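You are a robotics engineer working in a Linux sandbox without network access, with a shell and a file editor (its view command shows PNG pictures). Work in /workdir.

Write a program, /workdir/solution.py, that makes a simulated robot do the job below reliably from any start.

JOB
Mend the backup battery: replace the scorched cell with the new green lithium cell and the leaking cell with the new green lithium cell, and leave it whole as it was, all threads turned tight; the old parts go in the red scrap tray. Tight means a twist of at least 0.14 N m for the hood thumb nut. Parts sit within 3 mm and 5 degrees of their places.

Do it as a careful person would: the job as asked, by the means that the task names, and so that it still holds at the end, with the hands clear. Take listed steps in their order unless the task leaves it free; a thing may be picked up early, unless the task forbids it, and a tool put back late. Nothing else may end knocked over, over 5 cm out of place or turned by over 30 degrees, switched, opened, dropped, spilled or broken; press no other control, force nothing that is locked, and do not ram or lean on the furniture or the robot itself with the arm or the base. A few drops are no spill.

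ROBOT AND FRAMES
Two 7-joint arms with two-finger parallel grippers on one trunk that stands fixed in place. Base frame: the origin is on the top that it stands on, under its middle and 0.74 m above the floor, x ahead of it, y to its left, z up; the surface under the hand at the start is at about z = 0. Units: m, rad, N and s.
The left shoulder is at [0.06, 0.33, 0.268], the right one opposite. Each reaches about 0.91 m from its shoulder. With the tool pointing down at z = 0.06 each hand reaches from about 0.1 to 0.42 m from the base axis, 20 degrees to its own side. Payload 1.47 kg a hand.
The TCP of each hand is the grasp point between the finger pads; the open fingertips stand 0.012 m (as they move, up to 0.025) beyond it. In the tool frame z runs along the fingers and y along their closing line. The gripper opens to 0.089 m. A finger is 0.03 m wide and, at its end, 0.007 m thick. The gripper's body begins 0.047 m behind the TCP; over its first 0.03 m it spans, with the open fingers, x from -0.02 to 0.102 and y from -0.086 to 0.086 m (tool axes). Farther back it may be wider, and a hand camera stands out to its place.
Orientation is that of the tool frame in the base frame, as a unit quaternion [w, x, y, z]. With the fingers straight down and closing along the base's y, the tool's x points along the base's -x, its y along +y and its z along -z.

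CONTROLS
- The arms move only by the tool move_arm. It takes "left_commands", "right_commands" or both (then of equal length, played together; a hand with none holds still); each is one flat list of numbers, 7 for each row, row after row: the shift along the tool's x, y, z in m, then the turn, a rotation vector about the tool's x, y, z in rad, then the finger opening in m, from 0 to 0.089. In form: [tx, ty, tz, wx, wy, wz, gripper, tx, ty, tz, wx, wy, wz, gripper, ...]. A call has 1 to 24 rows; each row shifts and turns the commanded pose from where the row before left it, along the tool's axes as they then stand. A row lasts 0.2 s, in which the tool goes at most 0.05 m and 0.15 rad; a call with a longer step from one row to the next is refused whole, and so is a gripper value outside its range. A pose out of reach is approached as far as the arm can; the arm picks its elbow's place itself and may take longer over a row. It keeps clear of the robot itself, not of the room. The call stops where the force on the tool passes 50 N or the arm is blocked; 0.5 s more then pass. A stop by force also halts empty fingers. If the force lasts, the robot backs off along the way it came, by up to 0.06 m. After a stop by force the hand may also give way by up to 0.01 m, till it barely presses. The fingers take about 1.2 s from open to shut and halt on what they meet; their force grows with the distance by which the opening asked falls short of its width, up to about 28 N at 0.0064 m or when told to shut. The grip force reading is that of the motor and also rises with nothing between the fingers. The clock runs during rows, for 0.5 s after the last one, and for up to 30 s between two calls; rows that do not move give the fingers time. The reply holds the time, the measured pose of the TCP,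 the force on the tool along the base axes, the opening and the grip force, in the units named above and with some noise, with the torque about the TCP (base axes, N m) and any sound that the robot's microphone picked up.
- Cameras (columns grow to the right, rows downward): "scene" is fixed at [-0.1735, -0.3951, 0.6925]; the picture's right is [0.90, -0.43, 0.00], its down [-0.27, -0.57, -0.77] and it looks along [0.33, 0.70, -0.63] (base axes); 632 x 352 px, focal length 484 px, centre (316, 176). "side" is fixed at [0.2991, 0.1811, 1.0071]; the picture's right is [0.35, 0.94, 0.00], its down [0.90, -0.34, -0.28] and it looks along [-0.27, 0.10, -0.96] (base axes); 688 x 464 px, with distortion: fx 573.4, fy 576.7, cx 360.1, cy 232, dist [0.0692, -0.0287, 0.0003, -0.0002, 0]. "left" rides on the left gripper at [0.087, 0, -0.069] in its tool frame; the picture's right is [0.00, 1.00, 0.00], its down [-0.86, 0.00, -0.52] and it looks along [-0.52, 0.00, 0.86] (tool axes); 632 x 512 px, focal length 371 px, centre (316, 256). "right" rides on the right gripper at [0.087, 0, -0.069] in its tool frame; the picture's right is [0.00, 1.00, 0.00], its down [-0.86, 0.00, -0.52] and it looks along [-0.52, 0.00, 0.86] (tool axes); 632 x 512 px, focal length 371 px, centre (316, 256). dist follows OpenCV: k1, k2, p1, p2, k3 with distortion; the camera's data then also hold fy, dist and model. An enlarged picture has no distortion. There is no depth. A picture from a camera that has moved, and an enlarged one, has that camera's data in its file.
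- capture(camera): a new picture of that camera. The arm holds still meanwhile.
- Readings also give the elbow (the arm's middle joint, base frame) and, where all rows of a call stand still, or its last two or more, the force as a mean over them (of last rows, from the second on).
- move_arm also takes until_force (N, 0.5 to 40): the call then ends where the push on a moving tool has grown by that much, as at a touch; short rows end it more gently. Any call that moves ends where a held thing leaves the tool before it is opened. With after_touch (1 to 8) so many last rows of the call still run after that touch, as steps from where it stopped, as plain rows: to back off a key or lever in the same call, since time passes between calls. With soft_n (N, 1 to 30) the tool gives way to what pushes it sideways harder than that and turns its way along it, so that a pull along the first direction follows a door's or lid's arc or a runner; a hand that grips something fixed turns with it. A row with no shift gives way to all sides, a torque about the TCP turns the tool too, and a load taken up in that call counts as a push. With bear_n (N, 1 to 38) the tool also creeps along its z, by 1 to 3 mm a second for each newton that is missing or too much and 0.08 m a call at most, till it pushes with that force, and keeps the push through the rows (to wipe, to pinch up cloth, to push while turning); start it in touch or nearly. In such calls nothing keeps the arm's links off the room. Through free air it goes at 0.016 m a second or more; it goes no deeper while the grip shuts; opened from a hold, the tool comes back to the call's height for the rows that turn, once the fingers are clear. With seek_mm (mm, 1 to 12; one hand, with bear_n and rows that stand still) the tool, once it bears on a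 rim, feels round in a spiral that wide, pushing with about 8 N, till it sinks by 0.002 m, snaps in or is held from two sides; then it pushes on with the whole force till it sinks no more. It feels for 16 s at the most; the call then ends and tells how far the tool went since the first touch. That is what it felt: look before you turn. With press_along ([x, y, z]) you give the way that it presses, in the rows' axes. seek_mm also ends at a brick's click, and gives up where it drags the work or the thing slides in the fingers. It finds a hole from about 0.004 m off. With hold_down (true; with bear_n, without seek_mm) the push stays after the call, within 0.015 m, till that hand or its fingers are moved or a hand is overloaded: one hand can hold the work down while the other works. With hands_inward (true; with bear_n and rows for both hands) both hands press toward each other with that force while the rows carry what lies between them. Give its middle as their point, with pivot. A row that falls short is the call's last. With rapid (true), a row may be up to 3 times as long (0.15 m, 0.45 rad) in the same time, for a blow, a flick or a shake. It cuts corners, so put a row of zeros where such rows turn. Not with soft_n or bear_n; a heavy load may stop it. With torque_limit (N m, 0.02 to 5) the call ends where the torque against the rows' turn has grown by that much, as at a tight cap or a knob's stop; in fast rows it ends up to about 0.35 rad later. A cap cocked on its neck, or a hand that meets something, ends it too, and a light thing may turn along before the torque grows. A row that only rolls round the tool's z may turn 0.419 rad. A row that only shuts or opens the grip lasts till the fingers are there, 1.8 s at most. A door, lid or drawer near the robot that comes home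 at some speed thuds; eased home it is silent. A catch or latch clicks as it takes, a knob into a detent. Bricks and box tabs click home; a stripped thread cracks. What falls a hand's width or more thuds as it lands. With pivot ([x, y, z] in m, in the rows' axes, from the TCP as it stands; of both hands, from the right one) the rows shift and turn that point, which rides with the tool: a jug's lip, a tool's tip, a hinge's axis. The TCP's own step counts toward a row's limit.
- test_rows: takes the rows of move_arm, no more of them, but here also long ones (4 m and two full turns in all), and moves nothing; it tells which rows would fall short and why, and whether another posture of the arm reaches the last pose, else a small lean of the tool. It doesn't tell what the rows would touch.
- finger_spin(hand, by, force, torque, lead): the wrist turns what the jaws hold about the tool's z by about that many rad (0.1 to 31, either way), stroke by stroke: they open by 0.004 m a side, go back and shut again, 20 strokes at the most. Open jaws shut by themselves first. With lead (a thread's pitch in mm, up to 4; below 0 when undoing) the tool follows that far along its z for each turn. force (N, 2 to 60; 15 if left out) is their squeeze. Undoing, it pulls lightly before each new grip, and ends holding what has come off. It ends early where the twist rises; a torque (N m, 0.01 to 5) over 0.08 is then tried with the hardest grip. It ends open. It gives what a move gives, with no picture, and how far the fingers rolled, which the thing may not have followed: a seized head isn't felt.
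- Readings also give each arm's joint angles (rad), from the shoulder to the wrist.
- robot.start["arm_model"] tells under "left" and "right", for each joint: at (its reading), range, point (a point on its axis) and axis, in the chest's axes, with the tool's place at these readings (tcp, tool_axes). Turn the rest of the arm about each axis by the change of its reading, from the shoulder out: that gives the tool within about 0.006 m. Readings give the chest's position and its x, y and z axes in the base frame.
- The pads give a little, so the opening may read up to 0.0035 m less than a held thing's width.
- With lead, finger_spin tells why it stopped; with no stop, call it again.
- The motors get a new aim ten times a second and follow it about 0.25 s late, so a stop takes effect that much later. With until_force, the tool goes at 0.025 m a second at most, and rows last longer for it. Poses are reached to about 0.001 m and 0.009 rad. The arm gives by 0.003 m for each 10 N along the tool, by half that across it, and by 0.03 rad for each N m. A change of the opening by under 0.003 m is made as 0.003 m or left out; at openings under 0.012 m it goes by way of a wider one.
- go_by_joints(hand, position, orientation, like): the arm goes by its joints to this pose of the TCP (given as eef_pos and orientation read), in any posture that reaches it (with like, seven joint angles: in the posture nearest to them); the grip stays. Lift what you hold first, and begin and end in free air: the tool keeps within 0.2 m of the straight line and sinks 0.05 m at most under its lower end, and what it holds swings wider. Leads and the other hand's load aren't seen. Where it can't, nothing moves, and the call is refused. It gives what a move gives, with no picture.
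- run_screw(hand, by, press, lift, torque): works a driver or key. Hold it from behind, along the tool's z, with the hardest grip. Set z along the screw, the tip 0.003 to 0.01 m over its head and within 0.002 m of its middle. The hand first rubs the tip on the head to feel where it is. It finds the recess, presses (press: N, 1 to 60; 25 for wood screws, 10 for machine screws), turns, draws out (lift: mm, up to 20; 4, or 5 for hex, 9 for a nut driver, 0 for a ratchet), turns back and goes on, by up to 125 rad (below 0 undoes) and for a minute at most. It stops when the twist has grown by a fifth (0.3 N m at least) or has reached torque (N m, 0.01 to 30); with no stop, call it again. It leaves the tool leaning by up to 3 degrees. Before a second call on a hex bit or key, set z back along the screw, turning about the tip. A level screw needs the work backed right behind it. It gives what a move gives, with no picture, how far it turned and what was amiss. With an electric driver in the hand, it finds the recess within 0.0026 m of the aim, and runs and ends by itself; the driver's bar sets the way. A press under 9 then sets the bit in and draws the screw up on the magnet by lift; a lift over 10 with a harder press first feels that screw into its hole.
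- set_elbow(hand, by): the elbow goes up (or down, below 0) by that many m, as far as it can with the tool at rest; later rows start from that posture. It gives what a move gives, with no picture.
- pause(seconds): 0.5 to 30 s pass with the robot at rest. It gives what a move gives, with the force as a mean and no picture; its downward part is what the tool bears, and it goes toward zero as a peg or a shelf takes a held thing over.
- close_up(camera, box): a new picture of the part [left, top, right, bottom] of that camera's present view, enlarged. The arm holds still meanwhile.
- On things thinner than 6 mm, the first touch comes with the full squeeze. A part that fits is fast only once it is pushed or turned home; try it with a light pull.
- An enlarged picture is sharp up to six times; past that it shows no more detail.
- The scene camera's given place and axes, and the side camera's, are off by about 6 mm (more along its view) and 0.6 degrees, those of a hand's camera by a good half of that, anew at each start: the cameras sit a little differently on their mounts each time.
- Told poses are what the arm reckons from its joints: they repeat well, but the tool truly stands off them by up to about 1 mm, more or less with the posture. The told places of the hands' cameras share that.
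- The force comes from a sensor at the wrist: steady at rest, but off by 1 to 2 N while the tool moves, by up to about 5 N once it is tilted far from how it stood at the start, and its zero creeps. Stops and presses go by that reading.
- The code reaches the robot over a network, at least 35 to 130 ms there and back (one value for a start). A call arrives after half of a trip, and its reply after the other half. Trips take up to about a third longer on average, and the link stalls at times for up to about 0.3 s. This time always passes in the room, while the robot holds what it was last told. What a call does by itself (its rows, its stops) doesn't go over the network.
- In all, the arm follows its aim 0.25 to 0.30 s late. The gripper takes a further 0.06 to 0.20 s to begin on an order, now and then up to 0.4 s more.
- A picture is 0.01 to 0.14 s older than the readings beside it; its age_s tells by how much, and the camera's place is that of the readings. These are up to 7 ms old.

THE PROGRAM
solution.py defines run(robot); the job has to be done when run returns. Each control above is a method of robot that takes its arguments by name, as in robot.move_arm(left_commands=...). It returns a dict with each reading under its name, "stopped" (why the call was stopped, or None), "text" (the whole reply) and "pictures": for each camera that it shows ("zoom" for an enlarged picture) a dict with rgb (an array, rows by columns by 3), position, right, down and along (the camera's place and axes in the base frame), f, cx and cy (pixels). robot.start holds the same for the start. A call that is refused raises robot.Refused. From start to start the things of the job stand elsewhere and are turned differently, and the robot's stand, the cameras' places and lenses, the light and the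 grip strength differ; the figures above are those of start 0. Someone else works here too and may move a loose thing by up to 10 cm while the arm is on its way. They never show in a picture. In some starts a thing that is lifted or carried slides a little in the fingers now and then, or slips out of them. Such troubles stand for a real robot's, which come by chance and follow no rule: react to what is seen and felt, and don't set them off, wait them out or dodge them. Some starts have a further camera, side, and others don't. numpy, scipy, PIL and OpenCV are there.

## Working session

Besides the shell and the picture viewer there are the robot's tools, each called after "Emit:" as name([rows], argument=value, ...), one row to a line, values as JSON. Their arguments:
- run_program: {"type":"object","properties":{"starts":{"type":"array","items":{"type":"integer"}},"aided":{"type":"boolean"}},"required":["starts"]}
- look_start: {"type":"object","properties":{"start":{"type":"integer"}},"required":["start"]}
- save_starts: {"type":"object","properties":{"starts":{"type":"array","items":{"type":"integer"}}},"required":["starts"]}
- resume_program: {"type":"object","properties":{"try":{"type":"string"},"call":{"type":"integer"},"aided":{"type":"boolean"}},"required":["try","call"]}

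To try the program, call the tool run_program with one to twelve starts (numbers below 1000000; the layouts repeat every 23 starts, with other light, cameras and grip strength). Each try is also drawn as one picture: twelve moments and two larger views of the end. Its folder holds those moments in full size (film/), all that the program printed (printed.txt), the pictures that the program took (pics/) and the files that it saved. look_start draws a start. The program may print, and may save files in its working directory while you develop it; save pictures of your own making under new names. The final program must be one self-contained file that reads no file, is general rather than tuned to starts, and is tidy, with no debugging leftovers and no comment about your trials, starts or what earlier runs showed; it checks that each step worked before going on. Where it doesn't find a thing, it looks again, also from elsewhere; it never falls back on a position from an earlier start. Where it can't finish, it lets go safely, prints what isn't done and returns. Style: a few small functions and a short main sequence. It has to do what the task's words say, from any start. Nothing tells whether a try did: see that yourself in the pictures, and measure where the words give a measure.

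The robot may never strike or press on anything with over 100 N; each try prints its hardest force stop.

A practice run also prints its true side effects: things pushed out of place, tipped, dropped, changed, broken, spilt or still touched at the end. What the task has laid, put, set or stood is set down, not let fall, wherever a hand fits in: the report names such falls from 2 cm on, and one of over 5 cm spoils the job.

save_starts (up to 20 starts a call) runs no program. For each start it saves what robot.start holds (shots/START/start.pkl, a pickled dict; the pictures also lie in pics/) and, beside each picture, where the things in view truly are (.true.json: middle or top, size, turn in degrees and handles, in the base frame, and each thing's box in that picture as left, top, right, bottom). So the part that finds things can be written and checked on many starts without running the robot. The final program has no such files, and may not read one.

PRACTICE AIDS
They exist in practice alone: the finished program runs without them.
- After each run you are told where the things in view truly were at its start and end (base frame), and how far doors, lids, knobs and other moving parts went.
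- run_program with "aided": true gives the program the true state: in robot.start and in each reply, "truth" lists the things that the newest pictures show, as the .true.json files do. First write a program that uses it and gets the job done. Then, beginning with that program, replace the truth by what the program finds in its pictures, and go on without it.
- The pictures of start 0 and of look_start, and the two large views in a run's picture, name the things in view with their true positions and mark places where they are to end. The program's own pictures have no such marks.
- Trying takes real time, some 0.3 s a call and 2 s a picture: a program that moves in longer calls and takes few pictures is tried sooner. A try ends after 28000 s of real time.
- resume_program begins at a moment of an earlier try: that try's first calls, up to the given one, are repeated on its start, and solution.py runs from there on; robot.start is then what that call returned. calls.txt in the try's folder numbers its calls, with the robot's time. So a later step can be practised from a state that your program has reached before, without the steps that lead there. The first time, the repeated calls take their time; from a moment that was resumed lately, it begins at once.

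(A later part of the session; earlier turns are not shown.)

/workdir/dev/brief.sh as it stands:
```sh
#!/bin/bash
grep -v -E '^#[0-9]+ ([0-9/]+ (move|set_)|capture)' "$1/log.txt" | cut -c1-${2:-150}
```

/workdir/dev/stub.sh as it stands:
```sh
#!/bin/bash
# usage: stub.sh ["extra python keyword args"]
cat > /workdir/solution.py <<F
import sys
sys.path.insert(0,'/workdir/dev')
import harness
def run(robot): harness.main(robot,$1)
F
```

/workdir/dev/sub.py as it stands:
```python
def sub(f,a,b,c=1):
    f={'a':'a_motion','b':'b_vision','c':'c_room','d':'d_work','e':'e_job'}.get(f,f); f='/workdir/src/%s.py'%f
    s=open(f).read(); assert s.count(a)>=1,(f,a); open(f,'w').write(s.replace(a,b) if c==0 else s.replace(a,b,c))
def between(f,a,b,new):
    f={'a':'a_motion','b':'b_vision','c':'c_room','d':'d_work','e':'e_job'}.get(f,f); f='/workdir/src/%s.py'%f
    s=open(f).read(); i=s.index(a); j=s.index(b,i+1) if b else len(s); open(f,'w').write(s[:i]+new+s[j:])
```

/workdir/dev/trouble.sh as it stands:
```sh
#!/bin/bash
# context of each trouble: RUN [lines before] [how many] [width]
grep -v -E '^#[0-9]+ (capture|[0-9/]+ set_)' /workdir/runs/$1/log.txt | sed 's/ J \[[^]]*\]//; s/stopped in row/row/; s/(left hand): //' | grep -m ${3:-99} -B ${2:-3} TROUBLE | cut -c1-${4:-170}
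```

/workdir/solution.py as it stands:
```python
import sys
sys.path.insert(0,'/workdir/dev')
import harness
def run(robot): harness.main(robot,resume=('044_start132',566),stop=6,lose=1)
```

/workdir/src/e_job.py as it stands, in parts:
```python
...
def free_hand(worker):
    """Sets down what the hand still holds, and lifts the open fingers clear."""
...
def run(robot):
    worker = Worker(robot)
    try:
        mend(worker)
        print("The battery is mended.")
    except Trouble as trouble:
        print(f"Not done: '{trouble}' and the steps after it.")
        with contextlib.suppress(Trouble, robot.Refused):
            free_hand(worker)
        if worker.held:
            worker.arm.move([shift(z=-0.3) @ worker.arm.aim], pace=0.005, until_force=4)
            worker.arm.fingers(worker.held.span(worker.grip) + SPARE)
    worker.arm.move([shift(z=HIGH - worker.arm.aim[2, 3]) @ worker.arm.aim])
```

Emit:
resume_program(try="044_start132", call=566, aided=true)

```text
start 132: the program crashed; ended at 871 s after 78 calls; force stops 0; side effects: bb board is still touched; picture: runs/048_start132/film.png
truly, at the start (base frame, m): backup battery base middle [0.288, 0.159, 0.054], turned -91.0 degrees; green lithium cell middle [0.289, 0.204, 0.043], turned -91.0 degrees; green lithium cell middle [0.192, 0.228, 0.009], turned 118.0 degrees; green lithium cell middle [0.288, 0.144, 0.043], turned -91.0 degrees; green lithium cell middle [0.241, 0.288, 0.009], turned 16.0 degrees; red contact board middle [0.288, 0.159, 0.083], turned -91.0 degrees; grey battery hood middle [0.288, 0.159, 0.082], turned -91.0 degrees; hood thumb nut middle [0.289, 0.233, 0.1], turned -91.0 degrees; hood thumb nut middle [0.287, 0.085, 0.1], turned -91.0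 degrees; scorched cell middle [0.288, 0.174, 0.043], turned -91.0 degrees; leaking cell middle [0.287, 0.114, 0.043], turned -91.0 degrees; red scrap tray top [0.135, -0.041, 0.004], turned -176.0 degrees; battery leaflet middle [0.438, 0.059, 0.133], turned -90.0 degrees; blue cloth middle [0.43, 0.425, 0.022], its own corners [[0.35, 0.465, 0.009], [0.375, 0.435, 0.001], [0.477, 0.326, 0.001], [0.423, 0.507, 0.006]], 21% lying open; six pole terminal middle [0.192, 0.194, 0.011], turned -95.0 degrees; new cell holder middle [0.209, 0.365, 0.01], turned -74.0 degrees
truly, at the end (base frame, m): backup battery base middle [0.289, 0.159, 0.054], turned -91.0 degrees; green lithium cell middle [0.29, 0.203, 0.043], turned -91.0 degrees; green lithium cell middle [0.203, 0.079, 0.033], turned -172.0 degrees; green lithium cell middle [0.289, 0.143, 0.043], turned -91.0 degrees; green lithium cell middle [0.296, 0.401, 0.033], turned -2.0 degrees; red contact board middle [0.229, 0.237, 0.301], turned -90.0 degrees; grey battery hood middle [0.138, 0.111, 0.012], turned -158.0 degrees; hood thumb nut middle [0.331, 0.341, 0.007], turned -142.0 degrees; hood thumb nut middle [0.248, 0.005, 0.007], turned 69.0 degrees; scorched cell middle [0.289, 0.173, 0.043], turned -91.0 degrees; leaking cell middle [0.289, 0.114, 0.043], turned -91.0 degrees; red scrap tray top [0.135, -0.041, 0.004], turned -176.0 degrees; six pole terminal middle [0.192, 0.194, 0.011], turned -95.0 degrees; new cell holder middle [0.209, 0.365, 0.01], turned -74.0 degrees; folded teal t-shirt middle [0.293, -0.511, 0.031], turned -89.0 degrees; folded teal t-shirt middle [0.302, -0.506, 0.01], turned -91.0 degrees

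take off board: can't multiply sequence by non-int of type 'numpy.bool'
take off board: can't multiply sequence by non-int of type 'numpy.bool'
take off board: can't multiply sequence by non-int of type 'numpy.bool'
Not done: 'take off board' and the steps after it.
Traceback (most recent call last):
  File "source.py", line 1418, in run
    mend(worker)
    ~~~~^^^^^^^^
  File "source.py", line 1401, in mend
    attempt(worker, take_off, part)
    ~~~~~~~^^^^^^^^^^^^^^^^^^^^^^^^
  File "/workdir/dev/harness.py", line 64, in attempt
    res=att(worker,step,*things); import resource; log('rss',resource.getrusage(resource.RUSAGE_SELF).ru_maxrss//1024,'cpu %.0f'%time.process_time())
  File "source.py", line 1387, in attempt
    raise Trouble(what)
job.Trouble: take off board

During handling of the above exception, another exception occurred:

Traceback (most recent call last):
  File "solution.py", line 4, in run
    def run(robot): harness.main(robot,resume=('044_start132',566),stop=6,lose=1)
                    ~~~~~~~~~~~~^^^^^^^^^^^^^^^^^^^^^^^^^^^^^^^^^^^^^^^^^^^^^^^^^
  File "/workdir/dev/harness.py", line 70, in main
    try: G['run'](p)
         ~~~~~~~~^^^
  File "source.py", line 1423, in run
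    free_hand(worker)
    ~~~~~~~~~^^^^^^^^
  File "source.py", line 1365, in free_hand
    worker.park()
    ~~~~~~~~~~~^^
  File "source.py", line 1053, in park
    goal = self.reachable(*choices, margin=0.012)
  File "source.py", line 1038, in reachable
    for goal in self.options(goals, [self.grip, *later], margin):
                ~~~~~~~~~~~~^^^^^^^^^^^^^^^^^^^^^^^^^^^^^^^^^^^^
  File "source.py", line 1032, in <genexpr>
    if i in picks and all(self.path(self.held.tool_at(goal, grip)) for grip in grips))
                      ~~~^^^^^^^^^^^^^^^^^^^^^^^^^^^^^^^^^^^^^^^^^^^^^^^^^^^^^^^^^^^^
  File "source.py", line 1032, in <genexpr>
    if i in picks and all(self.path(self.held.tool_at(goal, grip)) for grip in grips))
                          ~~~~~~~~~^^^^^^^^^^^^^^^^^^^^^^^^^^^^^^^
  File "source.py", line 810, in path
    for height in [low] * (self.held is not None and high - low > 0.02) + [high]:
                  ~~~~~~^~~~~~~~~~~~~~~~~~~~~~~~~~~~~~~~~~~~~~~~~~~~~~~
TypeError: can't multiply sequence by non-int of type 'numpy.bool'
```

```bash
cd /workdir && PYTHONPATH=dev python3 - <<'E'
from sub import *
sub('d',"for height in [low] * (self.held is not None and high - low > 0.02) + [high]:","for height in (low, high) if self.held and high - low > 0.02 else (high,):")
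sub('e',"with contextlib.suppress(Trouble, robot.Refused):\n            free_hand(worker)","with contextlib.suppress(Exception):\n            free_hand(worker)")
E
grep -n '\] \* \|\) \* (' src/*.py | cut -c1-190
```

```text
grep: Unmatched ) or \)
```

```bash
cd /workdir && grep -nF '] * ' src/*.py | cut -c1-190
```

```text
src/a_motion.py:186:        self.send([np.zeros(6)] * 2)
src/b_vision.py:153:        across = point[[1, 2, 0]] * tangent[[2, 0, 1]] - point[[2, 0, 1]] * tangent[[1, 2, 0]]
src/b_vision.py:213:            pose, quality = fit(NUT, [view], shift(*values[i:i + 3]), [reach] * 3 + [0] * 3, 2500)
src/b_vision.py:226:    note("calibrated", len(sights), values[:6] * 1000, np.percentile(abs(misses(values)), [50, 80, 100]), norm(values[6:8] - values[9:11]))
src/c_room.py:199:        return np.vstack([BASE, *[STUDS] * (2 - len(nuts)), *(moved(top.marks, *top.seat[:3, 3]) for top in nuts + covers),
src/c_room.py:246:        note("confirm", part.kind, quality, (pose - part.pose)[:3, 3] * 1000, pose[:3, 3], np.degrees(yaw_of(pose)))
src/c_room.py:262:            return novelty(marks, views, earlier, pose[None])[0] * agreement * allowed(pose)
src/c_room.py:290:        note("in seat?", part.kind, quality, (pose - seat)[:3, 3] * 1000)
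src/c_room.py:305:            for earlier, least in [(self.first_views, 0.17)] * part.lost + [((), 0.28 + 0.05 * part.lost)]:
src/d_work.py:38:        ways, top = [(-0.96, 0), (0.44, -1.3)] * part.round + ways, pose @ shift(z=max(part.low[2], -0.012)) @ turn(x=np.pi)
src/d_work.py:250:        note("   grip", self.held.kind, fits[0][1], quality, tool[:3, :3].T @ (pose - tool @ self.grip)[:3, 3] * 1000)
src/d_work.py:277:                    self.arm.send([np.zeros(6)] * 3, 1.0, bear_n=5, seek_mm=3, press_along=(-self.arm.aim[2, :3]).tolist())
src/d_work.py:316:        for rest in [part.lying] * part.round + [part.flipped] * (not part.cell):
src/e_job.py:39:    stop = worker.arm.send([np.r_[np.zeros(5), angle / count]] * count, **limit)
src/e_job.py:162:            arm.send([np.zeros(6)] * 6 * rolls, 1.0, **press)
```

Emit:
resume_program(try="044_start132", call=566, aided=true)

```text
start 132: the program ran to its end; ended at 915 s after 90 calls; force stops 0; side effects: none; picture: runs/049_start132/film.png
truly, at the start (base frame, m): backup battery base middle [0.288, 0.159, 0.054], turned -91.0 degrees; green lithium cell middle [0.289, 0.204, 0.043], turned -91.0 degrees; green lithium cell middle [0.192, 0.228, 0.009], turned 118.0 degrees; green lithium cell middle [0.288, 0.144, 0.043], turned -91.0 degrees; green lithium cell middle [0.241, 0.288, 0.009], turned 16.0 degrees; red contact board middle [0.288, 0.159, 0.083], turned -91.0 degrees; grey battery hood middle [0.288, 0.159, 0.082], turned -91.0 degrees; hood thumb nut middle [0.289, 0.233, 0.1], turned -91.0 degrees; hood thumb nut middle [0.287, 0.085, 0.1], turned -91.0 degrees; scorched cell middle [0.288, 0.174, 0.043], turned -91.0 degrees; leaking cell middle [0.287, 0.114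, 0.043], turned -91.0 degrees; red scrap tray top [0.135, -0.041, 0.004], turned -176.0 degrees; battery leaflet middle [0.438, 0.059, 0.133], turned -90.0 degrees; blue cloth middle [0.43, 0.425, 0.022], its own corners [[0.35, 0.465, 0.009], [0.375, 0.435, 0.001], [0.477, 0.326, 0.001], [0.423, 0.507, 0.006]], 21% lying open; six pole terminal middle [0.192, 0.194, 0.011], turned -95.0 degrees; new cell holder middle [0.209, 0.365, 0.01], turned -74.0 degrees
truly, at the end (base frame, m): backup battery base middle [0.289, 0.159, 0.054], turned -91.0 degrees; green lithium cell middle [0.29, 0.203, 0.043], turned -91.0 degrees; green lithium cell middle [0.203, 0.079, 0.033], turned -172.0 degrees; green lithium cell middle [0.289, 0.143, 0.043], turned -91.0 degrees; green lithium cell middle [0.296, 0.401, 0.033], turned -2.0 degrees; red contact board middle [0.237, 0.496, 0.008], turned -180.0 degrees; grey battery hood middle [0.138, 0.111, 0.012], turned -158.0 degrees; hood thumb nut middle [0.331, 0.341, 0.007], turned -142.0 degrees; hood thumb nut middle [0.248, 0.005, 0.007], turned 69.0 degrees; scorched cell middle [0.289, 0.173, 0.043], turned -91.0 degrees; leaking cell middle [0.289, 0.114, 0.043], turned -91.0 degrees; red scrap tray top [0.135, -0.041, 0.004], turned -176.0 degrees; new cell holder middle [0.209, 0.365, 0.01], turned -74.0 degrees; blue cloth middle [0.43, 0.425, 0.022], its own corners [[0.35, 0.465, 0.009], [0.375, 0.435, 0.001], [0.477, 0.326, 0.001], [0.423, 0.507, 0.006]], 21% lying open; six pole terminal middle [0.192, 0.194, 0.011], turned -95.0 degrees; folded teal t-shirt middle [0.293, -0.511, 0.031], turned -89.0 degrees
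```

```bash
cd /workdir && dev/brief.sh runs/049_start132 170 | tail -32; sed -n '/take off board 0/,$p' runs/049_start132/log.txt | grep -E '^#.* move' | sed 's/ J \[[^]]*\]//' | cut -c1-150 | tail -40
```

```text
confirm battery 0.616 [0.01 0.46 -0.80] [0.2901 0.1584 -0.0005] 89.352
confirm tray 0.782 [-0.0618 0.0276 -0.2250] [0.1346 -0.0416 0.0259] -175.165
confirm holder 0.651 [-0.1657 0.3999 -0.2435] [0.2101 0.3650 0.0174] -73.564
confirm hood 0.776 [-0.99 -0.96 -0.37] [0.1398 0.1103 0.0231] 21.717
confirm nut 0.660 [0.2485 0.2193 -0.2488] [0.2489 0.0045 0.0133] 110.215
confirm nut 0.694 [-0.0502 -0.0349 -0.3450] [0.3328 0.3403 0.0132] 164.718
confirm new cell 0.459 [-0.45 -1.22 -0.14] [0.2038 0.0785 0.0647] 53.218
confirm new cell 0.509 [1.61 1.34 -0.18] [0.2974 0.4008 0.0648] -119.207
find board (233 237 9 up-1.0: 0.52) (233 236 10 up-1.0: 0.51) (233 236 9 up-1.0: 0.51) (236 237 17 up1.0: 0.39) (233 266 9 up-1.0: 0.39) (234 237 31 up1.0: 0.36) (232 207
   tumbled? 0.590 [-0.30 0.00 -0.96] -0.237
   tumbled? 0.598 [-0.40 0.00 -0.91] -0.417
   tumbled? 0.498 [0.30 -0.01 0.96] 8.910
   tumbled? 0.507 [0.43 -0.00 0.90] 6.433
confirm board 0.590 [-0.0301 0.1460 -0.0512] [0.2344 0.2367 0.0150] -90.796
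===== take off board 0 @600
   tumbled? 0.594 [-0.30 -0.03 -0.95] -0.218
   tumbled? 0.602 [-0.43 -0.02 -0.90] -0.027
   tumbled? 0.560 [0.30 0.01 0.95] 9.836
   tumbled? 0.580 [0.46 -0.00 0.89] 6.858
confirm board 0.594 [0.47 0.63 2.06] [0.2349 0.2373 0.0171] -90.626
   arrived [0.05 -0.36 0.22 0.81 -0.93 2.18]
   between 0.579
   grip board 0.551 0.561 [-1.08 -0.02 2.69]
   rolled [-0.30 -0.96 2.30 98.71 36.01 -5.77]
#638 895/78 go_b r 0 {'position': [0.3193, -0.4199, 0.3595]} p [0.319, -0.42, 0.3592] F [-0.8, -0.2, 1.2] Tz 0.0 w 0.0888 J [-0.2, -0.7, -0.1, 2.2, -0.0, 1.6, -1.9] 
   grip board 0.608 0.608 [0.76 0.07 -1.49]
   grip board 0.633 0.634 [1.49 -0.21 -1.16]
   arrived [0.41 -0.02 -0.08 -5.40 -3.92 -5.90]
   lower True -1.723
confirm board 0.735 [1.51 -0.35 -0.50] [0.2378 0.4954 0.0025] 0.211
rss 284 cpu 23
DONE
#602 814/44 move l 1  p [0.2747, -0.1143, 0.3394] F [0.5, 0.0, -0.4] Tz -0.01 w 0.0541 
#604 819/45 move l 17  p [0.2325, 0.2372, 0.0827] F [0.3, 0.2, -0.3] Tz -0.01 w 0.0541 
#607 822/47 move l 11  p [0.2329, 0.2362, 0.1085] F [0.4, 0.1, -0.5] Tz -0.02 w 0.0541 
#610 825/48 move l 11  p [0.2328, 0.2369, 0.1418] F [0.6, 0.2, -0.3] Tz -0.02 w 0.0541 
#613 827/50 move l 1  p [0.2328, 0.2369, 0.1419] F [0.6, 0.3, -0.1] Tz -0.01 w 0.0541 
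#615 831/51 move l 18  p [0.2406, 0.2724, 0.1425] F [0.6, 0.2, -0.4] Tz -0.01 w 0.0541 
#616 836/53 move l 11 {'until_force': 4} p [0.2396, 0.2729, 0.0332] F [0.3, 0.4, -0.8] Tz 0.0 w 0.0541 
#617 837/53 move l 2  p [0.2396, 0.2728, 0.0333] F [0.2, 0.2, -0.4] Tz -0.01 w 0.0541 
#619 839/54 move l 1  p [0.2397, 0.2728, 0.0333] F [0.6, 0.4, -0.3] Tz 0.01 w 0.0376 
#620 840/55 move l 2 {'until_force': 12} p [0.2399, 0.2724, 0.0455] F [0.3, 0.0, -0.7] Tz -0.03 w 0.0376 
#622 842/56 move l 10  p [0.2999, 0.306, 0.1519] F [0.1, 0.1, -1.1] Tz -0.02 w 0.0376 
#623 845/57 move l 10  p [0.3, 0.3045, 0.3329] F [0.5, 0.2, -0.7] Tz -0.02 w 0.0376 
#627 870/67 move r 15 {'until_force': 10} p [0.2995, 0.186, 0.3153] F [-0.8, -1.4, 0.6] Tz 0.0 w 0.0888 
#628 872/68 move r 1  p [0.2997, 0.1853, 0.3156] F [-1.2, -2.1, 0.6] Tz 0.02 w 0.0376 
#629 874/68 move l 1  p [0.3, 0.3046, 0.3327] F [0.1, 0.1, -0.6] Tz -0.02 w 0.0545 
#630 877/70 move l 8 {'until_force': 12} p [0.3004, 0.3055, 0.4021] F [0.1, 0.1, -0.5] Tz -0.02 w 0.0545 
#631 882/72 move r 24  p [0.2999, 0.1851, 0.3155] F [-0.7, -1.4, 0.9] Tz 0.02 w 0.0376 
#633 884/73 move l 1  p [0.3004, 0.3054, 0.402] F [0.2, -0.1, -0.7] Tz -0.02 w 0.0383 
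#634 887/74 move l 2 {'until_force': 5} p [0.3035, 0.2693, 0.3448] F [-0.3, 0.6, -0.5] Tz -0.01 w 0.0383 
#635 889/75 move l 1  p [0.3035, 0.2693, 0.3454] F [-0.1, 0.2, -0.3] Tz -0.04 w 0.0224 
#636 891/76 move r 1  p [0.3, 0.1852, 0.3156] F [-0.9, -1.7, 0.7] Tz -0.01 w 0.0888 
#637 892/76 move r 2  p [0.2986, 0.1055, 0.3159] F [-0.7, -1.5, 0.3] Tz 0.03 w 0.0888 
#639 896/78 move l 1  p [0.3034, 0.2696, 0.3451] F [0.0, 0.0, -0.5] Tz -0.01 w 0.0221 
#640 897/79 move l 2 {'until_force': 12} p [0.3032, 0.2696, 0.3571] F [0.1, -0.2, -0.8] Tz -0.03 w 0.0221 
#644 903/83 move l 24  p [0.2516, 0.4572, 0.1091] F [-0.1, 0.0, -1.1] Tz -0.01 w 0.0221 
#645 905/84 move l 4  p [0.2361, 0.4961, 0.0598] F [0.1, -0.2, -1.0] Tz -0.02 w 0.0221 
#648 906/85 move l 2  p [0.2362, 0.4959, 0.06] F [0.0, -0.2, -1.1] Tz -0.01 w 0.0221 
#649 907/86 move l 2 {'until_force': 4} p [0.236, 0.4957, 0.0425] F [0.1, 0.0, -0.6] Tz -0.01 w 0.0221 
#650 908/86 move l 2  p [0.2362, 0.4959, 0.0425] F [0.0, 0.0, -0.8] Tz -0.02 w 0.0221 
#651 911/87 move l 12 {'until_force': 4} p [0.2362, 0.4958, 0.0287] F [0.3, -0.2, 0.0] Tz -0.01 w 0.0221 STOP stopped in row 10 (left hand): the force
#652 912/88 move l 1  p [0.2362, 0.4957, 0.0286] F [0.1, -0.1, -0.5] Tz -0.01 w 0.038 
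#653 914/88 move l 4 {'until_force': 12} p [0.2353, 0.4956, 0.0688] F [-0.2, 0.3, -0.7] Tz -0.01 w 0.038 
#656 915/89 move l 1  p [0.2353, 0.4956, 0.0686] F [0.1, 0.2, -0.4] Tz -0.01 w 0.038 
```

```bash
cd /workdir && dev/stub.sh
```

```text
(no output)
```

Emit:
run_program(starts=[138,139,140,141,142,145,146,147], aided=true)

```text
start 138: the program ran to its end; ended at 1253 s after 1098 calls; force stops 0; side effects: none; picture: runs/050_start138/film.png
truly, at the start (base frame, m): backup battery base middle [0.161, 0.168, 0.054], turned -100.0 degrees; green lithium cell middle [0.169, 0.213, 0.043], turned -100.0 degrees; green lithium cell middle [0.207, 0.379, 0.033], turned 14.0 degrees; green lithium cell middle [0.158, 0.154, 0.043], turned -100.0 degrees; green lithium cell middle [0.131, 0.492, 0.033], turned -34.0 degrees; red contact board middle [0.161, 0.168, 0.083], turned -100.0 degrees; grey battery hood middle [0.161, 0.168, 0.082], turned -100.0 degrees; hood thumb nut middle [0.174, 0.241, 0.1], turned -100.0 degrees; hood thumb nut middle [0.148, 0.095, 0.1], turned -100.0 degrees; scorched cell middle [0.163, 0.183, 0.043], turned -100.0 degrees; leaking cell middle [0.153, 0.124, 0.043], turned -100.0 degrees; red scrap tray top [0.232, -0.02, 0.004], turned 86.0 degrees; battery leaflet middle [0.428, 0.209, 0.133], turned -91.0 degrees; blue cloth middle [0.43, 0.525, 0.022], its own corners [[0.35, 0.565, 0.009], [0.375, 0.535, 0.001], [0.477, 0.426, 0.001], [0.423, 0.607, 0.006]], 21% lying open; teal t-shirt middle [0.479, -0.183, 0.035], its own corners (two of the hem, then the upper outer ends) [[0.56, -0.187, 0.002], [0.484, -0.206, 0.001], [0.463, -0.084, 0.001], [0.54, -0.256, 0.003]], the middle of its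 top edge [0.387, -0.13, 0.002], 17% lying open; new cell holder middle [0.225, 0.473, 0.01], turned -83.0 degrees
truly, at the end (base frame, m): backup battery base middle [0.16, 0.168, 0.054], turned -101.0 degrees; green lithium cell middle [0.169, 0.212, 0.043], turned -101.0 degrees; green lithium cell middle [0.164, 0.183, 0.043], turned -111.0 degrees; green lithium cell middle [0.158, 0.153, 0.043], turned -101.0 degrees; red contact board middle [0.16, 0.168, 0.083], turned -101.0 degrees; grey battery hood middle [0.16, 0.168, 0.082], turned -101.0 degrees; hood thumb nut middle [0.174, 0.241, 0.1], turned 51.0 degrees; hood thumb nut middle [0.147, 0.095, 0.1], turned 52.0 degrees; scorched cell middle [0.233, -0.002, 0.037], turned -90.0 degrees; leaking cell middle [0.257, -0.021, 0.037], turned -71.0 degrees; red scrap tray top [0.232, -0.02, 0.004], turned 86.0 degrees; folded teal t-shirt middle [0.293, -0.411, 0.031], turned -89.0 degrees; folded teal t-shirt middle [0.301, -0.406, 0.01], turned -91.0 degrees; six pole terminal middle [0.188, 0.302, 0.011], turned -92.0 degrees; battery leaflet middle [0.428, 0.209, 0.133], turned -91.0 degrees; red scrap tray middle [0.232, -0.02, 0.014], turned -94.0 degrees
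The battery is mended.

start 139: the program ran to its end; ended at 1425 s after 1287 calls; force stops 0; side effects: none; picture: runs/050_start139/film.png
truly, at the start (base frame, m): backup battery base middle [0.28, 0.077, 0.054], turned -66.0 degrees; green lithium cell middle [0.235, 0.388, 0.033], turned -23.0 degrees; green lithium cell middle [0.182, 0.297, 0.039], turned -64.0 degrees; red contact board middle [0.28, 0.077, 0.083], turned -66.0 degrees; grey battery hood middle [0.28, 0.077, 0.082], turned -66.0 degrees; hood thumb nut middle [0.249, 0.145, 0.1], turned -66.0 degrees; hood thumb nut middle [0.31, 0.01, 0.1], turned -66.0 degrees; red scrap tray top [0.264, -0.127, 0.004], turned 97.0 degrees; blue cloth middle [0.431, 0.425, 0.022], its own corners [[0.35, 0.464, 0.009], [0.375, 0.434, 0.001], [0.477, 0.326, 0.001], [0.423, 0.507, 0.006]], 21% lying open; battery leaflet middle [0.493, 0.104, 0.133], turned -89.0 degrees; new cell holder middle [0.171, 0.319, 0.01], turned -64.0 degrees; teal t-shirt middle [0.479, -0.283, 0.035], its own corners (two of the hem, then the upper outer ends) [[0.56, -0.288, 0.002], [0.484, -0.306, 0.001], [0.463, -0.185, 0.001], [0.54, -0.356, 0.003]], the middle of its top edge [0.387, -0.231, 0.002], 17% lying open; red scrap tray middle [0.264, -0.127, 0.014], turned -83.0 degrees; six pole terminal middle [0.188, 0.202, 0.011], turned -92.0 degrees
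truly, at the end (base frame, m): backup battery base middle [0.263, 0.086, 0.054], turned -67.0 degrees; green lithium cell middle [0.28, 0.045, 0.043], turned -113.0 degrees; green lithium cell middle [0.257, 0.099, 0.043], turned -125.0 degrees; red contact board middle [0.263, 0.086, 0.083], turned -67.0 degrees; grey battery hood middle [0.263, 0.086, 0.082], turned -67.0 degrees; hood thumb nut middle [0.234, 0.154, 0.1], turned 77.0 degrees; hood thumb nut middle [0.292, 0.018, 0.1], turned 96.0 degrees; scorched cell middle [0.262, -0.107, 0.037], turned -90.0 degrees; leaking cell middle [0.288, -0.123, 0.037], turned -30.0 degrees; red scrap tray top [0.264, -0.127, 0.004], turned 97.0 degrees; six pole terminal middle [0.188, 0.202, 0.011], turned -92.0 degrees; folded teal t-shirt middle [0.293, -0.511, 0.031], turned -89.0 degrees; folded teal t-shirt middle [0.301, -0.506, 0.01], turned -91.0 degrees; new cell holder middle [0.171, 0.319, 0.01], turned -64.0 degrees; relay box middle [0.228, -0.298, 0.013], turned -90.0 degrees; teal t-shirt middle [0.479, -0.283, 0.035], its own corners (two of the hem, then the upper outer ends) [[0.56, -0.288, 0.002], [0.484, -0.306, 0.001], [0.463, -0.185, 0.001], [0.54, -0.356, 0.003]], the middle of its top edge [0.387, -0.231, 0.002], 17% lying open
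mount hood: the hood does not go down
The battery is mended.

start 140: the program ran to its end; ended at 1382 s after 1128 calls; force stops 0; side effects: none; picture: runs/050_start140/film.png
truly, at the start (base frame, m): backup battery base middle [0.13, 0.164, 0.054], turned -124.0 degrees; green lithium cell middle [0.235, 0.429, 0.033], turned 74.0 degrees; green lithium cell middle [0.25, 0.497, 0.033], turned 134.0 degrees; grey battery hood middle [0.13, 0.164, 0.082], turned -124.0 degrees; hood thumb nut middle [0.172, 0.225, 0.1], turned -124.0 degrees; hood thumb nut middle [0.089, 0.103, 0.1], turned -124.0 degrees; red scrap tray top [0.193, -0.03, 0.004], turned 100.0 degrees; battery leaflet middle [0.429, 0.158, 0.133], turned -97.0 degrees; teal t-shirt middle [0.479, -0.183, 0.035], its own corners (two of the hem, then the upper outer ends) [[0.56, -0.187, 0.002], [0.484, -0.206, 0.001], [0.463, -0.084, 0.001], [0.54, -0.256, 0.003]], the middle of its top edge [0.387, -0.13, 0.002], 17% lying open; blue cloth middle [0.43, 0.525, 0.022], its own corners [[0.35, 0.565, 0.009], [0.375, 0.535, 0.001], [0.477, 0.426, 0.001], [0.423, 0.607, 0.006]], 21% lying open; new cell holder middle [0.166, 0.405, 0.01], turned -68.0 degrees; red scrap tray middle [0.193, -0.03, 0.014], turned -80.0 degrees; six pole terminal middle [0.188, 0.302, 0.011], turned -92.0 degrees; relay box middle [0.228, -0.198, 0.013], turned -90.0 degrees
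truly, at the end (base frame, m): backup battery base middle [0.13, 0.164, 0.054], turned -124.0 degrees; green lithium cell middle [0.138, 0.177, 0.043], turned 86.0 degrees; green lithium cell middle [0.105, 0.127, 0.043], turned -25.0 degrees; grey battery hood middle [0.13, 0.163, 0.082], turned -124.0 degrees; hood thumb nut middle [0.171, 0.225, 0.1], turned 22.0 degrees; hood thumb nut middle [0.088, 0.103, 0.1], turned -14.0 degrees; scorched cell middle [0.19, -0.011, 0.037], turned 90.0 degrees; leaking cell middle [0.197, -0.05, 0.037], turned -90.0 degrees; red scrap tray top [0.193, -0.03, 0.004], turned 100.0 degrees; folded teal t-shirt middle [0.293, -0.411, 0.031], turned -89.0 degrees; folded teal t-shirt middle [0.301, -0.406, 0.01], turned -91.0 degrees; six pole terminal middle [0.188, 0.302, 0.011], turned -92.0 degrees; battery leaflet middle [0.429, 0.158, 0.133], turned -97.0 degrees; red scrap tray middle [0.193, -0.03, 0.014], turned -80.0 degrees; new cell holder middle [0.166, 0.405, 0.01], turned -68.0 degrees; purple gel jar middle [0.048, -0.098, 0.023], turned -11.0 degrees
mount new cell: the new cell has left the fingers
The battery is mended.

start 141: the program ran to its end; ended at 1381 s after 1154 calls; force stops 0; side effects: none; picture: runs/050_start141/film.png
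truly, at the start (base frame, m): backup battery base middle [0.317, 0.258, 0.054], turned -94.0 degrees; green lithium cell middle [0.321, 0.303, 0.043], turned -94.0 degrees; green lithium cell middle [0.186, 0.469, 0.039], turned -100.0 degrees; green lithium cell middle [0.316, 0.243, 0.043], turned -94.0 degrees; green lithium cell middle [0.234, 0.374, 0.033], turned -132.0 degrees; red contact board middle [0.317, 0.258, 0.083], turned -94.0 degrees; grey battery hood middle [0.317, 0.258, 0.082], turned -94.0 degrees; hood thumb nut middle [0.323, 0.332, 0.1], turned -94.0 degrees; hood thumb nut middle [0.312, 0.184, 0.1], turned -94.0 degrees; scorched cell middle [0.319, 0.273, 0.043], turned -94.0 degrees; leaking cell middle [0.314, 0.213, 0.043], turned -94.0 degrees; red scrap tray top [0.247, 0.013, 0.004], turned 128.0 degrees; battery leaflet middle [0.48, 0.21, 0.133], turned -89.0 degrees; blue cloth middle [0.43, 0.525, 0.022], its own corners [[0.35, 0.564, 0.009], [0.375, 0.535, 0.001], [0.477, 0.426, 0.001], [0.423, 0.607, 0.006]], 21% lying open; red scrap tray middle [0.247, 0.013, 0.014], turned -52.0 degrees; teal t-shirt middle [0.479, -0.183, 0.035], its own corners (two of the hem, then the upper outer ends) [[0.56, -0.187, 0.002], [0.484, -0.206, 0.001], [0.463, -0.084, 0.001], [0.54, -0.256, 0.003]], the middle of its top edge [0.387, -0.13, 0.002], 17% lying open
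truly, at the end (base frame, m): backup battery base middle [0.318, 0.259, 0.054], turned -95.0 degrees; green lithium cell middle [0.322, 0.304, 0.043], turned -95.0 degrees; green lithium cell middle [0.315, 0.214, 0.043], turned 120.0 degrees; green lithium cell middle [0.317, 0.244, 0.043], turned -95.0 degrees; green lithium cell middle [0.319, 0.274, 0.043], turned 120.0 degrees; red contact board middle [0.319, 0.259, 0.083], turned -95.0 degrees; grey battery hood middle [0.319, 0.259, 0.082], turned -94.0 degrees; hood thumb nut middle [0.324, 0.333, 0.1], turned 21.0 degrees; hood thumb nut middle [0.312, 0.185, 0.1], turned 34.0 degrees; scorched cell middle [0.234, 0.028, 0.037], turned -82.0 degrees; leaking cell middle [0.227, -0.001, 0.037], turned -89.0 degrees; red scrap tray top [0.247, 0.013, 0.004], turned 128.0 degrees; battery leaflet middle [0.48, 0.21, 0.133], turned -89.0 degrees; folded teal t-shirt middle [0.293, -0.411, 0.031], turned -89.0 degrees; folded teal t-shirt middle [0.301, -0.406, 0.01], turned -91.0 degrees; blue cloth middle [0.43, 0.525, 0.022], its own corners [[0.35, 0.564, 0.009], [0.375, 0.535, 0.001], [0.477, 0.426, 0.001], [0.423, 0.607, 0.006]], 21% lying open
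mount board: the board has left the fingers
The battery is mended.

start 142: the program ran to its end; ended at 479 s after 299 calls; force stops 0; side effects: none; picture: runs/050_start142/film.png
truly, at the start (base frame, m): backup battery base middle [0.302, 0.164, 0.054], turned -113.0 degrees; green lithium cell middle [0.319, 0.206, 0.043], turned -113.0 degrees; green lithium cell middle [0.179, 0.318, 0.039], turned -107.0 degrees; green lithium cell middle [0.296, 0.15, 0.043], turned -113.0 degrees; green lithium cell middle [0.235, 0.285, 0.033], turned -89.0 degrees; red contact board middle [0.302, 0.164, 0.083], turned -113.0 degrees; grey battery hood middle [0.302, 0.164, 0.082], turned -113.0 degrees; hood thumb nut middle [0.33, 0.232, 0.1], turned -113.0 degrees; hood thumb nut middle [0.273, 0.096, 0.1], turned -113.0 degrees; scorched cell middle [0.308, 0.178, 0.043], turned -113.0 degrees; leaking cell middle [0.284, 0.122, 0.043], turned -113.0 degrees; red scrap tray top [0.217, -0.063, 0.004], turned 12.0 degrees; battery leaflet middle [0.504, 0.09, 0.133], turned -88.0 degrees; blue cloth middle [0.43, 0.425, 0.022], its own corners [[0.35, 0.465, 0.009], [0.375, 0.435, 0.001], [0.477, 0.326, 0.001], [0.423, 0.507, 0.006]], 21% lying open; red scrap tray middle [0.217, -0.063, 0.014], turned -168.0 degrees; six pole terminal middle [0.188, 0.202, 0.011], turned -92.0 degrees
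truly, at the end (base frame, m): backup battery base middle [0.302, 0.164, 0.054], turned -113.0 degrees; green lithium cell middle [0.319, 0.206, 0.043], turned -113.0 degrees; green lithium cell middle [0.179, 0.318, 0.039], turned -107.0 degrees; green lithium cell middle [0.296, 0.15, 0.043], turned -113.0 degrees; green lithium cell middle [0.235, 0.285, 0.033], turned -89.0 degrees; red contact board middle [0.302, 0.164, 0.083], turned -113.0 degrees; grey battery hood middle [0.302, 0.164, 0.082], turned -113.0 degrees; hood thumb nut middle [0.33, 0.232, 0.1], turned -113.0 degrees; hood thumb nut middle [0.273, 0.096, 0.1], turned -113.0 degrees; scorched cell middle [0.308, 0.178, 0.043], turned -113.0 degrees; leaking cell middle [0.284, 0.122, 0.043], turned -113.0 degrees; red scrap tray top [0.217, -0.063, 0.004], turned 12.0 degrees; red scrap tray middle [0.217, -0.063, 0.014], turned -168.0 degrees; folded teal t-shirt middle [0.293, -0.511, 0.031], turned -89.0 degrees; folded teal t-shirt middle [0.302, -0.506, 0.01], turned -91.0 degrees; relay box middle [0.228, -0.298, 0.013], turned -90.0 degrees
survey: the battery is not to be seen
survey: the battery is not to be seen
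survey: the battery is not to be seen
survey: the battery is not to be seen
survey: the battery is not to be seen
survey: the battery is not to be seen
survey: the battery is not to be seen
survey: the battery is not to be seen
Not done: 'survey' and the steps after it.

start 145: the program ran to its end; ended at 1256 s after 993 calls; force stops 0; side effects: none; picture: runs/050_start145/film.png
truly, at the start (base frame, m): backup battery base middle [0.313, 0.306, 0.054], turned -95.0 degrees; green lithium cell middle [0.316, 0.351, 0.043], turned -95.0 degrees; green lithium cell middle [0.259, 0.429, 0.009], turned 127.0 degrees; green lithium cell middle [0.312, 0.291, 0.043], turned -95.0 degrees; green lithium cell middle [0.139, 0.492, 0.033], turned 23.0 degrees; red contact board middle [0.313, 0.306, 0.083], turned -95.0 degrees; grey battery hood middle [0.313, 0.306, 0.082], turned -95.0 degrees; hood thumb nut middle [0.319, 0.38, 0.1], turned -95.0 degrees; hood thumb nut middle [0.307, 0.232, 0.1], turned -95.0 degrees; scorched cell middle [0.314, 0.321, 0.043], turned -95.0 degrees; leaking cell middle [0.309, 0.261, 0.043], turned -95.0 degrees; red scrap tray top [0.247, 0.032, 0.004], turned -19.0 degrees; battery leaflet middle [0.5, 0.192, 0.133], turned -94.0 degrees; red scrap tray middle [0.247, 0.032, 0.014], turned 161.0 degrees; blue cloth middle [0.43, 0.525, 0.022], its own corners [[0.35, 0.565, 0.009], [0.375, 0.535, 0.001], [0.477, 0.426, 0.001], [0.423, 0.607, 0.006]], 21% lying open; teal t-shirt middle [0.479, -0.183, 0.035], its own corners (two of the hem, then the upper outer ends) [[0.56, -0.187, 0.002], [0.484, -0.206, 0.001], [0.463, -0.084, 0.001], [0.54, -0.256, 0.003]], the middle of its top edge [0.387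, -0.13, 0.002], 17% lying open
truly, at the end (base frame, m): backup battery base middle [0.312, 0.31, 0.054], turned -96.0 degrees; green lithium cell middle [0.317, 0.354, 0.043], turned -96.0 degrees; green lithium cell middle [0.314, 0.325, 0.043], turned 51.0 degrees; green lithium cell middle [0.311, 0.295, 0.043], turned -96.0 degrees; green lithium cell middle [0.308, 0.264, 0.043], turned -130.0 degrees; red contact board middle [0.313, 0.31, 0.083], turned -96.0 degrees; grey battery hood middle [0.313, 0.309, 0.082], turned -96.0 degrees; hood thumb nut middle [0.32, 0.383, 0.1], turned 69.0 degrees; hood thumb nut middle [0.305, 0.236, 0.1], turned 39.0 degrees; leaking cell middle [0.266, 0.026, 0.037], turned -90.0 degrees; red scrap tray top [0.247, 0.032, 0.004], turned -19.0 degrees; folded teal t-shirt middle [0.293, -0.411, 0.031], turned -89.0 degrees; six pole terminal middle [0.188, 0.302, 0.011], turned -92.0 degrees; new cell holder middle [0.201, 0.422, 0.01], turned -91.0 degrees; folded teal t-shirt middle [0.301, -0.406, 0.01], turned -91.0 degrees; battery leaflet middle [0.5, 0.192, 0.133], turned -94.0 degrees
The battery is mended.

start 146: the program ran to its end; ended at 1395 s after 1266 calls; force stops 0; side effects: none; picture: runs/050_start146/film.png
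truly, at the start (base frame, m): backup battery base middle [0.286, 0.42, 0.054], turned -79.0 degrees; green lithium cell middle [0.277, 0.464, 0.043], turned -79.0 degrees; green lithium cell middle [0.153, 0.492, 0.033], turned 146.0 degrees; green lithium cell middle [0.289, 0.405, 0.043], turned -79.0 degrees; green lithium cell middle [0.181, 0.372, 0.039], turned -134.0 degrees; red contact board middle [0.286, 0.42, 0.083], turned -79.0 degrees; grey battery hood middle [0.286, 0.42, 0.082], turned -79.0 degrees; hood thumb nut middle [0.272, 0.492, 0.1], turned -79.0 degrees; hood thumb nut middle [0.301, 0.347, 0.1], turned -79.0 degrees; scorched cell middle [0.283, 0.435, 0.043], turned -79.0 degrees; leaking cell middle [0.295, 0.376, 0.043], turned -79.0 degrees; red scrap tray top [0.188, 0.007, 0.004], turned 88.0 degrees; battery leaflet middle [0.474, 0.155, 0.133], turned -85.0 degrees; blue cloth middle [0.431, 0.525, 0.022], its own corners [[0.35, 0.564, 0.009], [0.375, 0.534, 0.001], [0.477, 0.426, 0.001], [0.423, 0.607, 0.006]], 21% lying open; red scrap tray middle [0.188, 0.007, 0.014], turned -92.0 degrees; teal t-shirt middle [0.479, -0.183, 0.035], its own corners (two of the hem, then the upper outer ends) [[0.56, -0.188, 0.002], [0.484, -0.206, 0.001], [0.463, -0.085, 0.001], [0.54, -0.256, 0.003]], the middle of its top edge [0.387, -0.131, 0.002], 17% lying open
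truly, at the end (base frame, m): backup battery base middle [0.286, 0.423, 0.054], turned -80.0 degrees; green lithium cell middle [0.278, 0.467, 0.043], turned -80.0 degrees; green lithium cell middle [0.294, 0.378, 0.043], turned -170.0 degrees; green lithium cell middle [0.288, 0.408, 0.043], turned -80.0 degrees; green lithium cell middle [0.283, 0.437, 0.043], turned 11.0 degrees; red contact board middle [0.286, 0.423, 0.083], turned -80.0 degrees; grey battery hood middle [0.286, 0.423, 0.082], turned -80.0 degrees; hood thumb nut middle [0.272, 0.496, 0.1], turned 82.0 degrees; hood thumb nut middle [0.299, 0.35, 0.1], turned 64.0 degrees; scorched cell middle [0.19, 0.027, 0.037], turned 78.0 degrees; leaking cell middle [0.212, 0.007, 0.037], turned 110.0 degrees; red scrap tray top [0.188, 0.007, 0.004], turned 88.0 degrees; folded teal t-shirt middle [0.293, -0.411, 0.031], turned -89.0 degrees; six pole terminal middle [0.188, 0.302, 0.011], turned -92.0 degrees; folded teal t-shirt middle [0.301, -0.406, 0.01], turned -91.0 degrees; new cell holder middle [0.181, 0.419, 0.01], turned -89.0 degrees
mount new cell: the new cell has slid in the fingers
The battery is mended.

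start 147: the program ran to its end; ended at 1278 s after 1151 calls; force stops 0; side effects: none; picture: runs/050_start147/film.png
truly, at the start (base frame, m): backup battery base middle [0.083, 0.149, 0.054], turned -106.0 degrees; green lithium cell middle [0.095, 0.193, 0.043], turned -106.0 degrees; green lithium cell middle [0.235, 0.35, 0.033], turned 143.0 degrees; green lithium cell middle [0.079, 0.135, 0.043], turned -106.0 degrees; green lithium cell middle [0.189, 0.41, 0.039], turned -130.0 degrees; grey battery hood middle [0.083, 0.149, 0.082], turned -106.0 degrees; hood thumb nut middle [0.103, 0.221, 0.1], turned -106.0 degrees; hood thumb nut middle [0.063, 0.078, 0.1], turned -106.0 degrees; scorched cell middle [0.087, 0.164, 0.043], turned -106.0 degrees; leaking cell middle [0.071, 0.106, 0.043], turned -106.0 degrees; red scrap tray top [0.268, -0.038, 0.004], turned 68.0 degrees; battery leaflet middle [0.5, 0.107, 0.133], turned -94.0 degrees; blue cloth middle [0.431, 0.475, 0.022], its own corners [[0.35, 0.514, 0.009], [0.375, 0.484, 0.001], [0.477, 0.376, 0.001], [0.423, 0.557, 0.006]], 21% lying open; new cell holder middle [0.167, 0.4, 0.01], turned -81.0 degrees; red scrap tray middle [0.268, -0.038, 0.014], turned -112.0 degrees; teal t-shirt middle [0.479, -0.233, 0.035], its own corners (two of the hem, then the upper outer ends) [[0.56, -0.238, 0.002], [0.484, -0.256, 0.001], [0.463, -0.135, 0.001], [0.54, -0.306, 0.003]], the middle of its top edge [0.387, -0.181, 0.002], 17% lying open
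truly, at the end (base frame, m): backup battery base middle [0.083, 0.15, 0.054], turned -105.0 degrees; green lithium cell middle [0.095, 0.193, 0.043], turned -105.0 degrees; green lithium cell middle [0.071, 0.106, 0.043], turned 33.0 degrees; green lithium cell middle [0.079, 0.135, 0.043], turned -105.0 degrees; green lithium cell middle [0.087, 0.164, 0.043], turned 99.0 degrees; grey battery hood middle [0.083, 0.149, 0.082], turned -105.0 degrees; hood thumb nut middle [0.102, 0.221, 0.1], turned 20.0 degrees; hood thumb nut middle [0.064, 0.078, 0.1], turned -7.0 degrees; scorched cell middle [0.245, -0.03, 0.037], turned -91.0 degrees; leaking cell middle [0.261, -0.056, 0.037], turned -60.0 degrees; red scrap tray top [0.268, -0.038, 0.004], turned 68.0 degrees; folded teal t-shirt middle [0.293, -0.461, 0.031], turned -89.0 degrees; folded teal t-shirt middle [0.301, -0.456, 0.01], turned -91.0 degrees; six pole terminal middle [0.188, 0.252, 0.011], turned -92.0 degrees; relay box middle [0.228, -0.248, 0.013], turned -90.0 degrees; teal t-shirt middle [0.479, -0.233, 0.035], its own corners (two of the hem, then the upper outer ends) [[0.56, -0.238, 0.002], [0.484, -0.256, 0.001], [0.463, -0.135, 0.001], [0.54, -0.306, 0.003]], the middle of its top edge [0.387, -0.181, 0.002], 17% lying open
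mount board: the board has left the fingers
The battery is mended.
```

```bash
cd /workdir; dev/brief.sh runs/050_start142 260 | head -24; echo; dev/trouble.sh 050_start139 14 1 190
```

```text
===== survey 0 @1
find battery (430 434 52 up1.0: 0.06) (439 450 55 up1.0: 0.03) (459 488 50 up1.0: 0.03) (403 457 56 up1.0: 0.03) (403 457 56 up1.0: 0.03) (474 493 51 up1.0: 0.03) (404 457 52 up1.0: 0.03) (393 482 56 up1.0: 0.02) (349 479 56 up1.0: 0.02) (363 484 55 up1.0: 0.0
TROUBLE the battery is not to be seen 
===== survey 1 @37
find battery (477 491 52 up1.0: 0.07) (446 437 56 up1.0: 0.06) (461 492 55 up1.0: 0.06) (422 449 55 up1.0: 0.06) (422 450 55 up1.0: 0.06) (422 451 55 up1.0: 0.06) (405 452 54 up1.0: 0.04) (357 490 54 up1.0: 0.03) (385 450 56 up1.0: 0.03) (400 484 56 up1.0: 0.0
TROUBLE the battery is not to be seen 
===== survey 2 @75
find battery (406 453 56 up1.0: 0.03) (405 457 55 up1.0: 0.03) (336 490 54 up1.0: 0.03) (355 493 55 up1.0: 0.02) (401 483 56 up1.0: 0.02) (387 463 56 up1.0: 0.02) (456 487 52 up1.0: 0.02) (393 495 52 up1.0: 0.02) (406 493 55 up1.0: 0.02) (349 463 56 up1.0: 0.0
TROUBLE the battery is not to be seen 
===== survey 3 @113
find battery (434 444 56 up1.0: 0.03) (337 487 56 up1.0: 0.03) (475 492 52 up1.0: 0.02) (460 492 51 up1.0: 0.02) (434 448 55 up1.0: 0.02) (409 477 53 up1.0: 0.02) (413 452 55 up1.0: 0.02) (503 492 54 up1.0: 0.02) (457 547 52 up1.0: 0.02) (393 481 55 up1.0: 0.0
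TROUBLE the battery is not to be seen 
===== survey 4 @149
find battery (432 435 55 up1.0: 0.06) (404 446 56 up1.0: 0.03) (403 451 54 up1.0: 0.03) (405 451 56 up1.0: 0.03) (474 491 52 up1.0: 0.03) (337 491 53 up1.0: 0.02) (345 491 53 up1.0: 0.02) (411 452 55 up1.0: 0.02) (391 475 52 up1.0: 0.02) (409 491 53 up1.0: 0.0
TROUBLE the battery is not to be seen 
===== survey 5 @185
find battery (475 445 53 up1.0: 0.08) (475 491 53 up1.0: 0.06) (422 454 53 up1.0: 0.05) (422 454 53 up1.0: 0.05) (461 491 53 up1.0: 0.05) (441 450 56 up1.0: 0.04) (423 471 53 up1.0: 0.04) (337 490 53 up1.0: 0.03) (392 459 53 up1.0: 0.03) (389 486 51 up1.0: 0.0
TROUBLE the battery is not to be seen 
===== survey 6 @221
find battery (475 489 56 up1.0: 0.06) (438 424 53 up1.0: 0.06) (474 491 52 up1.0: 0.06) (461 489 53 up1.0: 0.06) (414 451 54 up1.0: 0.04) (412 453 51 up1.0: 0.04) (403 449 53 up1.0: 0.04) (406 483 54 up1.0: 0.03) (448 546 52 up1.0: 0.02) (387 483 56 up1.0: 0.0
TROUBLE the battery is not to be seen 
===== survey 7 @258
find battery (337 491 55 up1.0: 0.03) (352 490 55 up1.0: 0.03) (412 451 56 up1.0: 0.03) (507 492 53 up1.0: 0.02) (460 492 56 up1.0: 0.02) (461 492 55 up1.0: 0.02) (439 549 51 up1.0: 0.02) (387 491 55 up1.0: 0.02) (424 511 56 up1.0: 0.02) (405 493 53 up1.0: 0.0
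TROUBLE the battery is not to be seen 

#899 892/747 move l 17 {'until_force': 4} p [0.279, 0.0775, 0.1092] F [-0.7, -0.3, -0.9] Tz 0.02 w 0.052 STOP row 11 the force on the tool changed by as muc
   lower True 5.307
#900 893/748 move l 8 {'until_force': 6} p [0.2794, 0.0771, 0.1092] F [-0.9, 0.0, 1.0] Tz 0.01 w 0.052 STOP row 3 the force on the tool changed by as much
   lower True 5.307
#901 910/770 move l 3 {'bear_n': 5, 'seek_mm': 3} p [0.2687, 0.0817, 0.1099] F [2.5, -2.6, -2.1] Tz 0.11 w 0.052  the left tool went since the first touch: [-0.0104, 0.0051, 0.0007]
#902 912/772 move l 9 {'until_force': 6} p [0.2688, 0.0817, 0.1091] F [0.5, -3.4, -1.0] Tz 0.04 w 0.052 STOP row 4 the force on the tool changed by as much
   lower True 5.207
#903 913/773 move l 8 {'until_force': 6} p [0.2687, 0.0817, 0.1091] F [0.2, -3.5, -0.9] Tz 0.04 w 0.052 STOP row 3 the force on the tool changed by as much
   lower True 5.207
#904 930/792 move l 3 {'bear_n': 5, 'seek_mm': 3} p [0.2642, 0.0851, 0.1089] F [2.7, -0.8, 1.0] Tz -0.23 w 0.052  the left tool went since the first touch: [-0.0046, 0.0033, 0.0]
#905 931/793 move l 8 {'until_force': 6} p [0.2646, 0.0853, 0.1088] F [0.0, -0.2, 0.2] Tz -0.17 w 0.052 STOP row 3 the force on the tool changed by as much
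   lower True 4.907
#906 933/795 move l 3 {'until_force': 12} p [0.2634, 0.086, 0.1366] F [-0.6, -0.4, -0.6] Tz 0.02 w 0.052 
#907 934/795 move l 2  p [0.2635, 0.0859, 0.1365] F [-0.8, -0.5, -0.7] Tz 0.02 w 0.052 
TROUBLE the hood does not go down 
```

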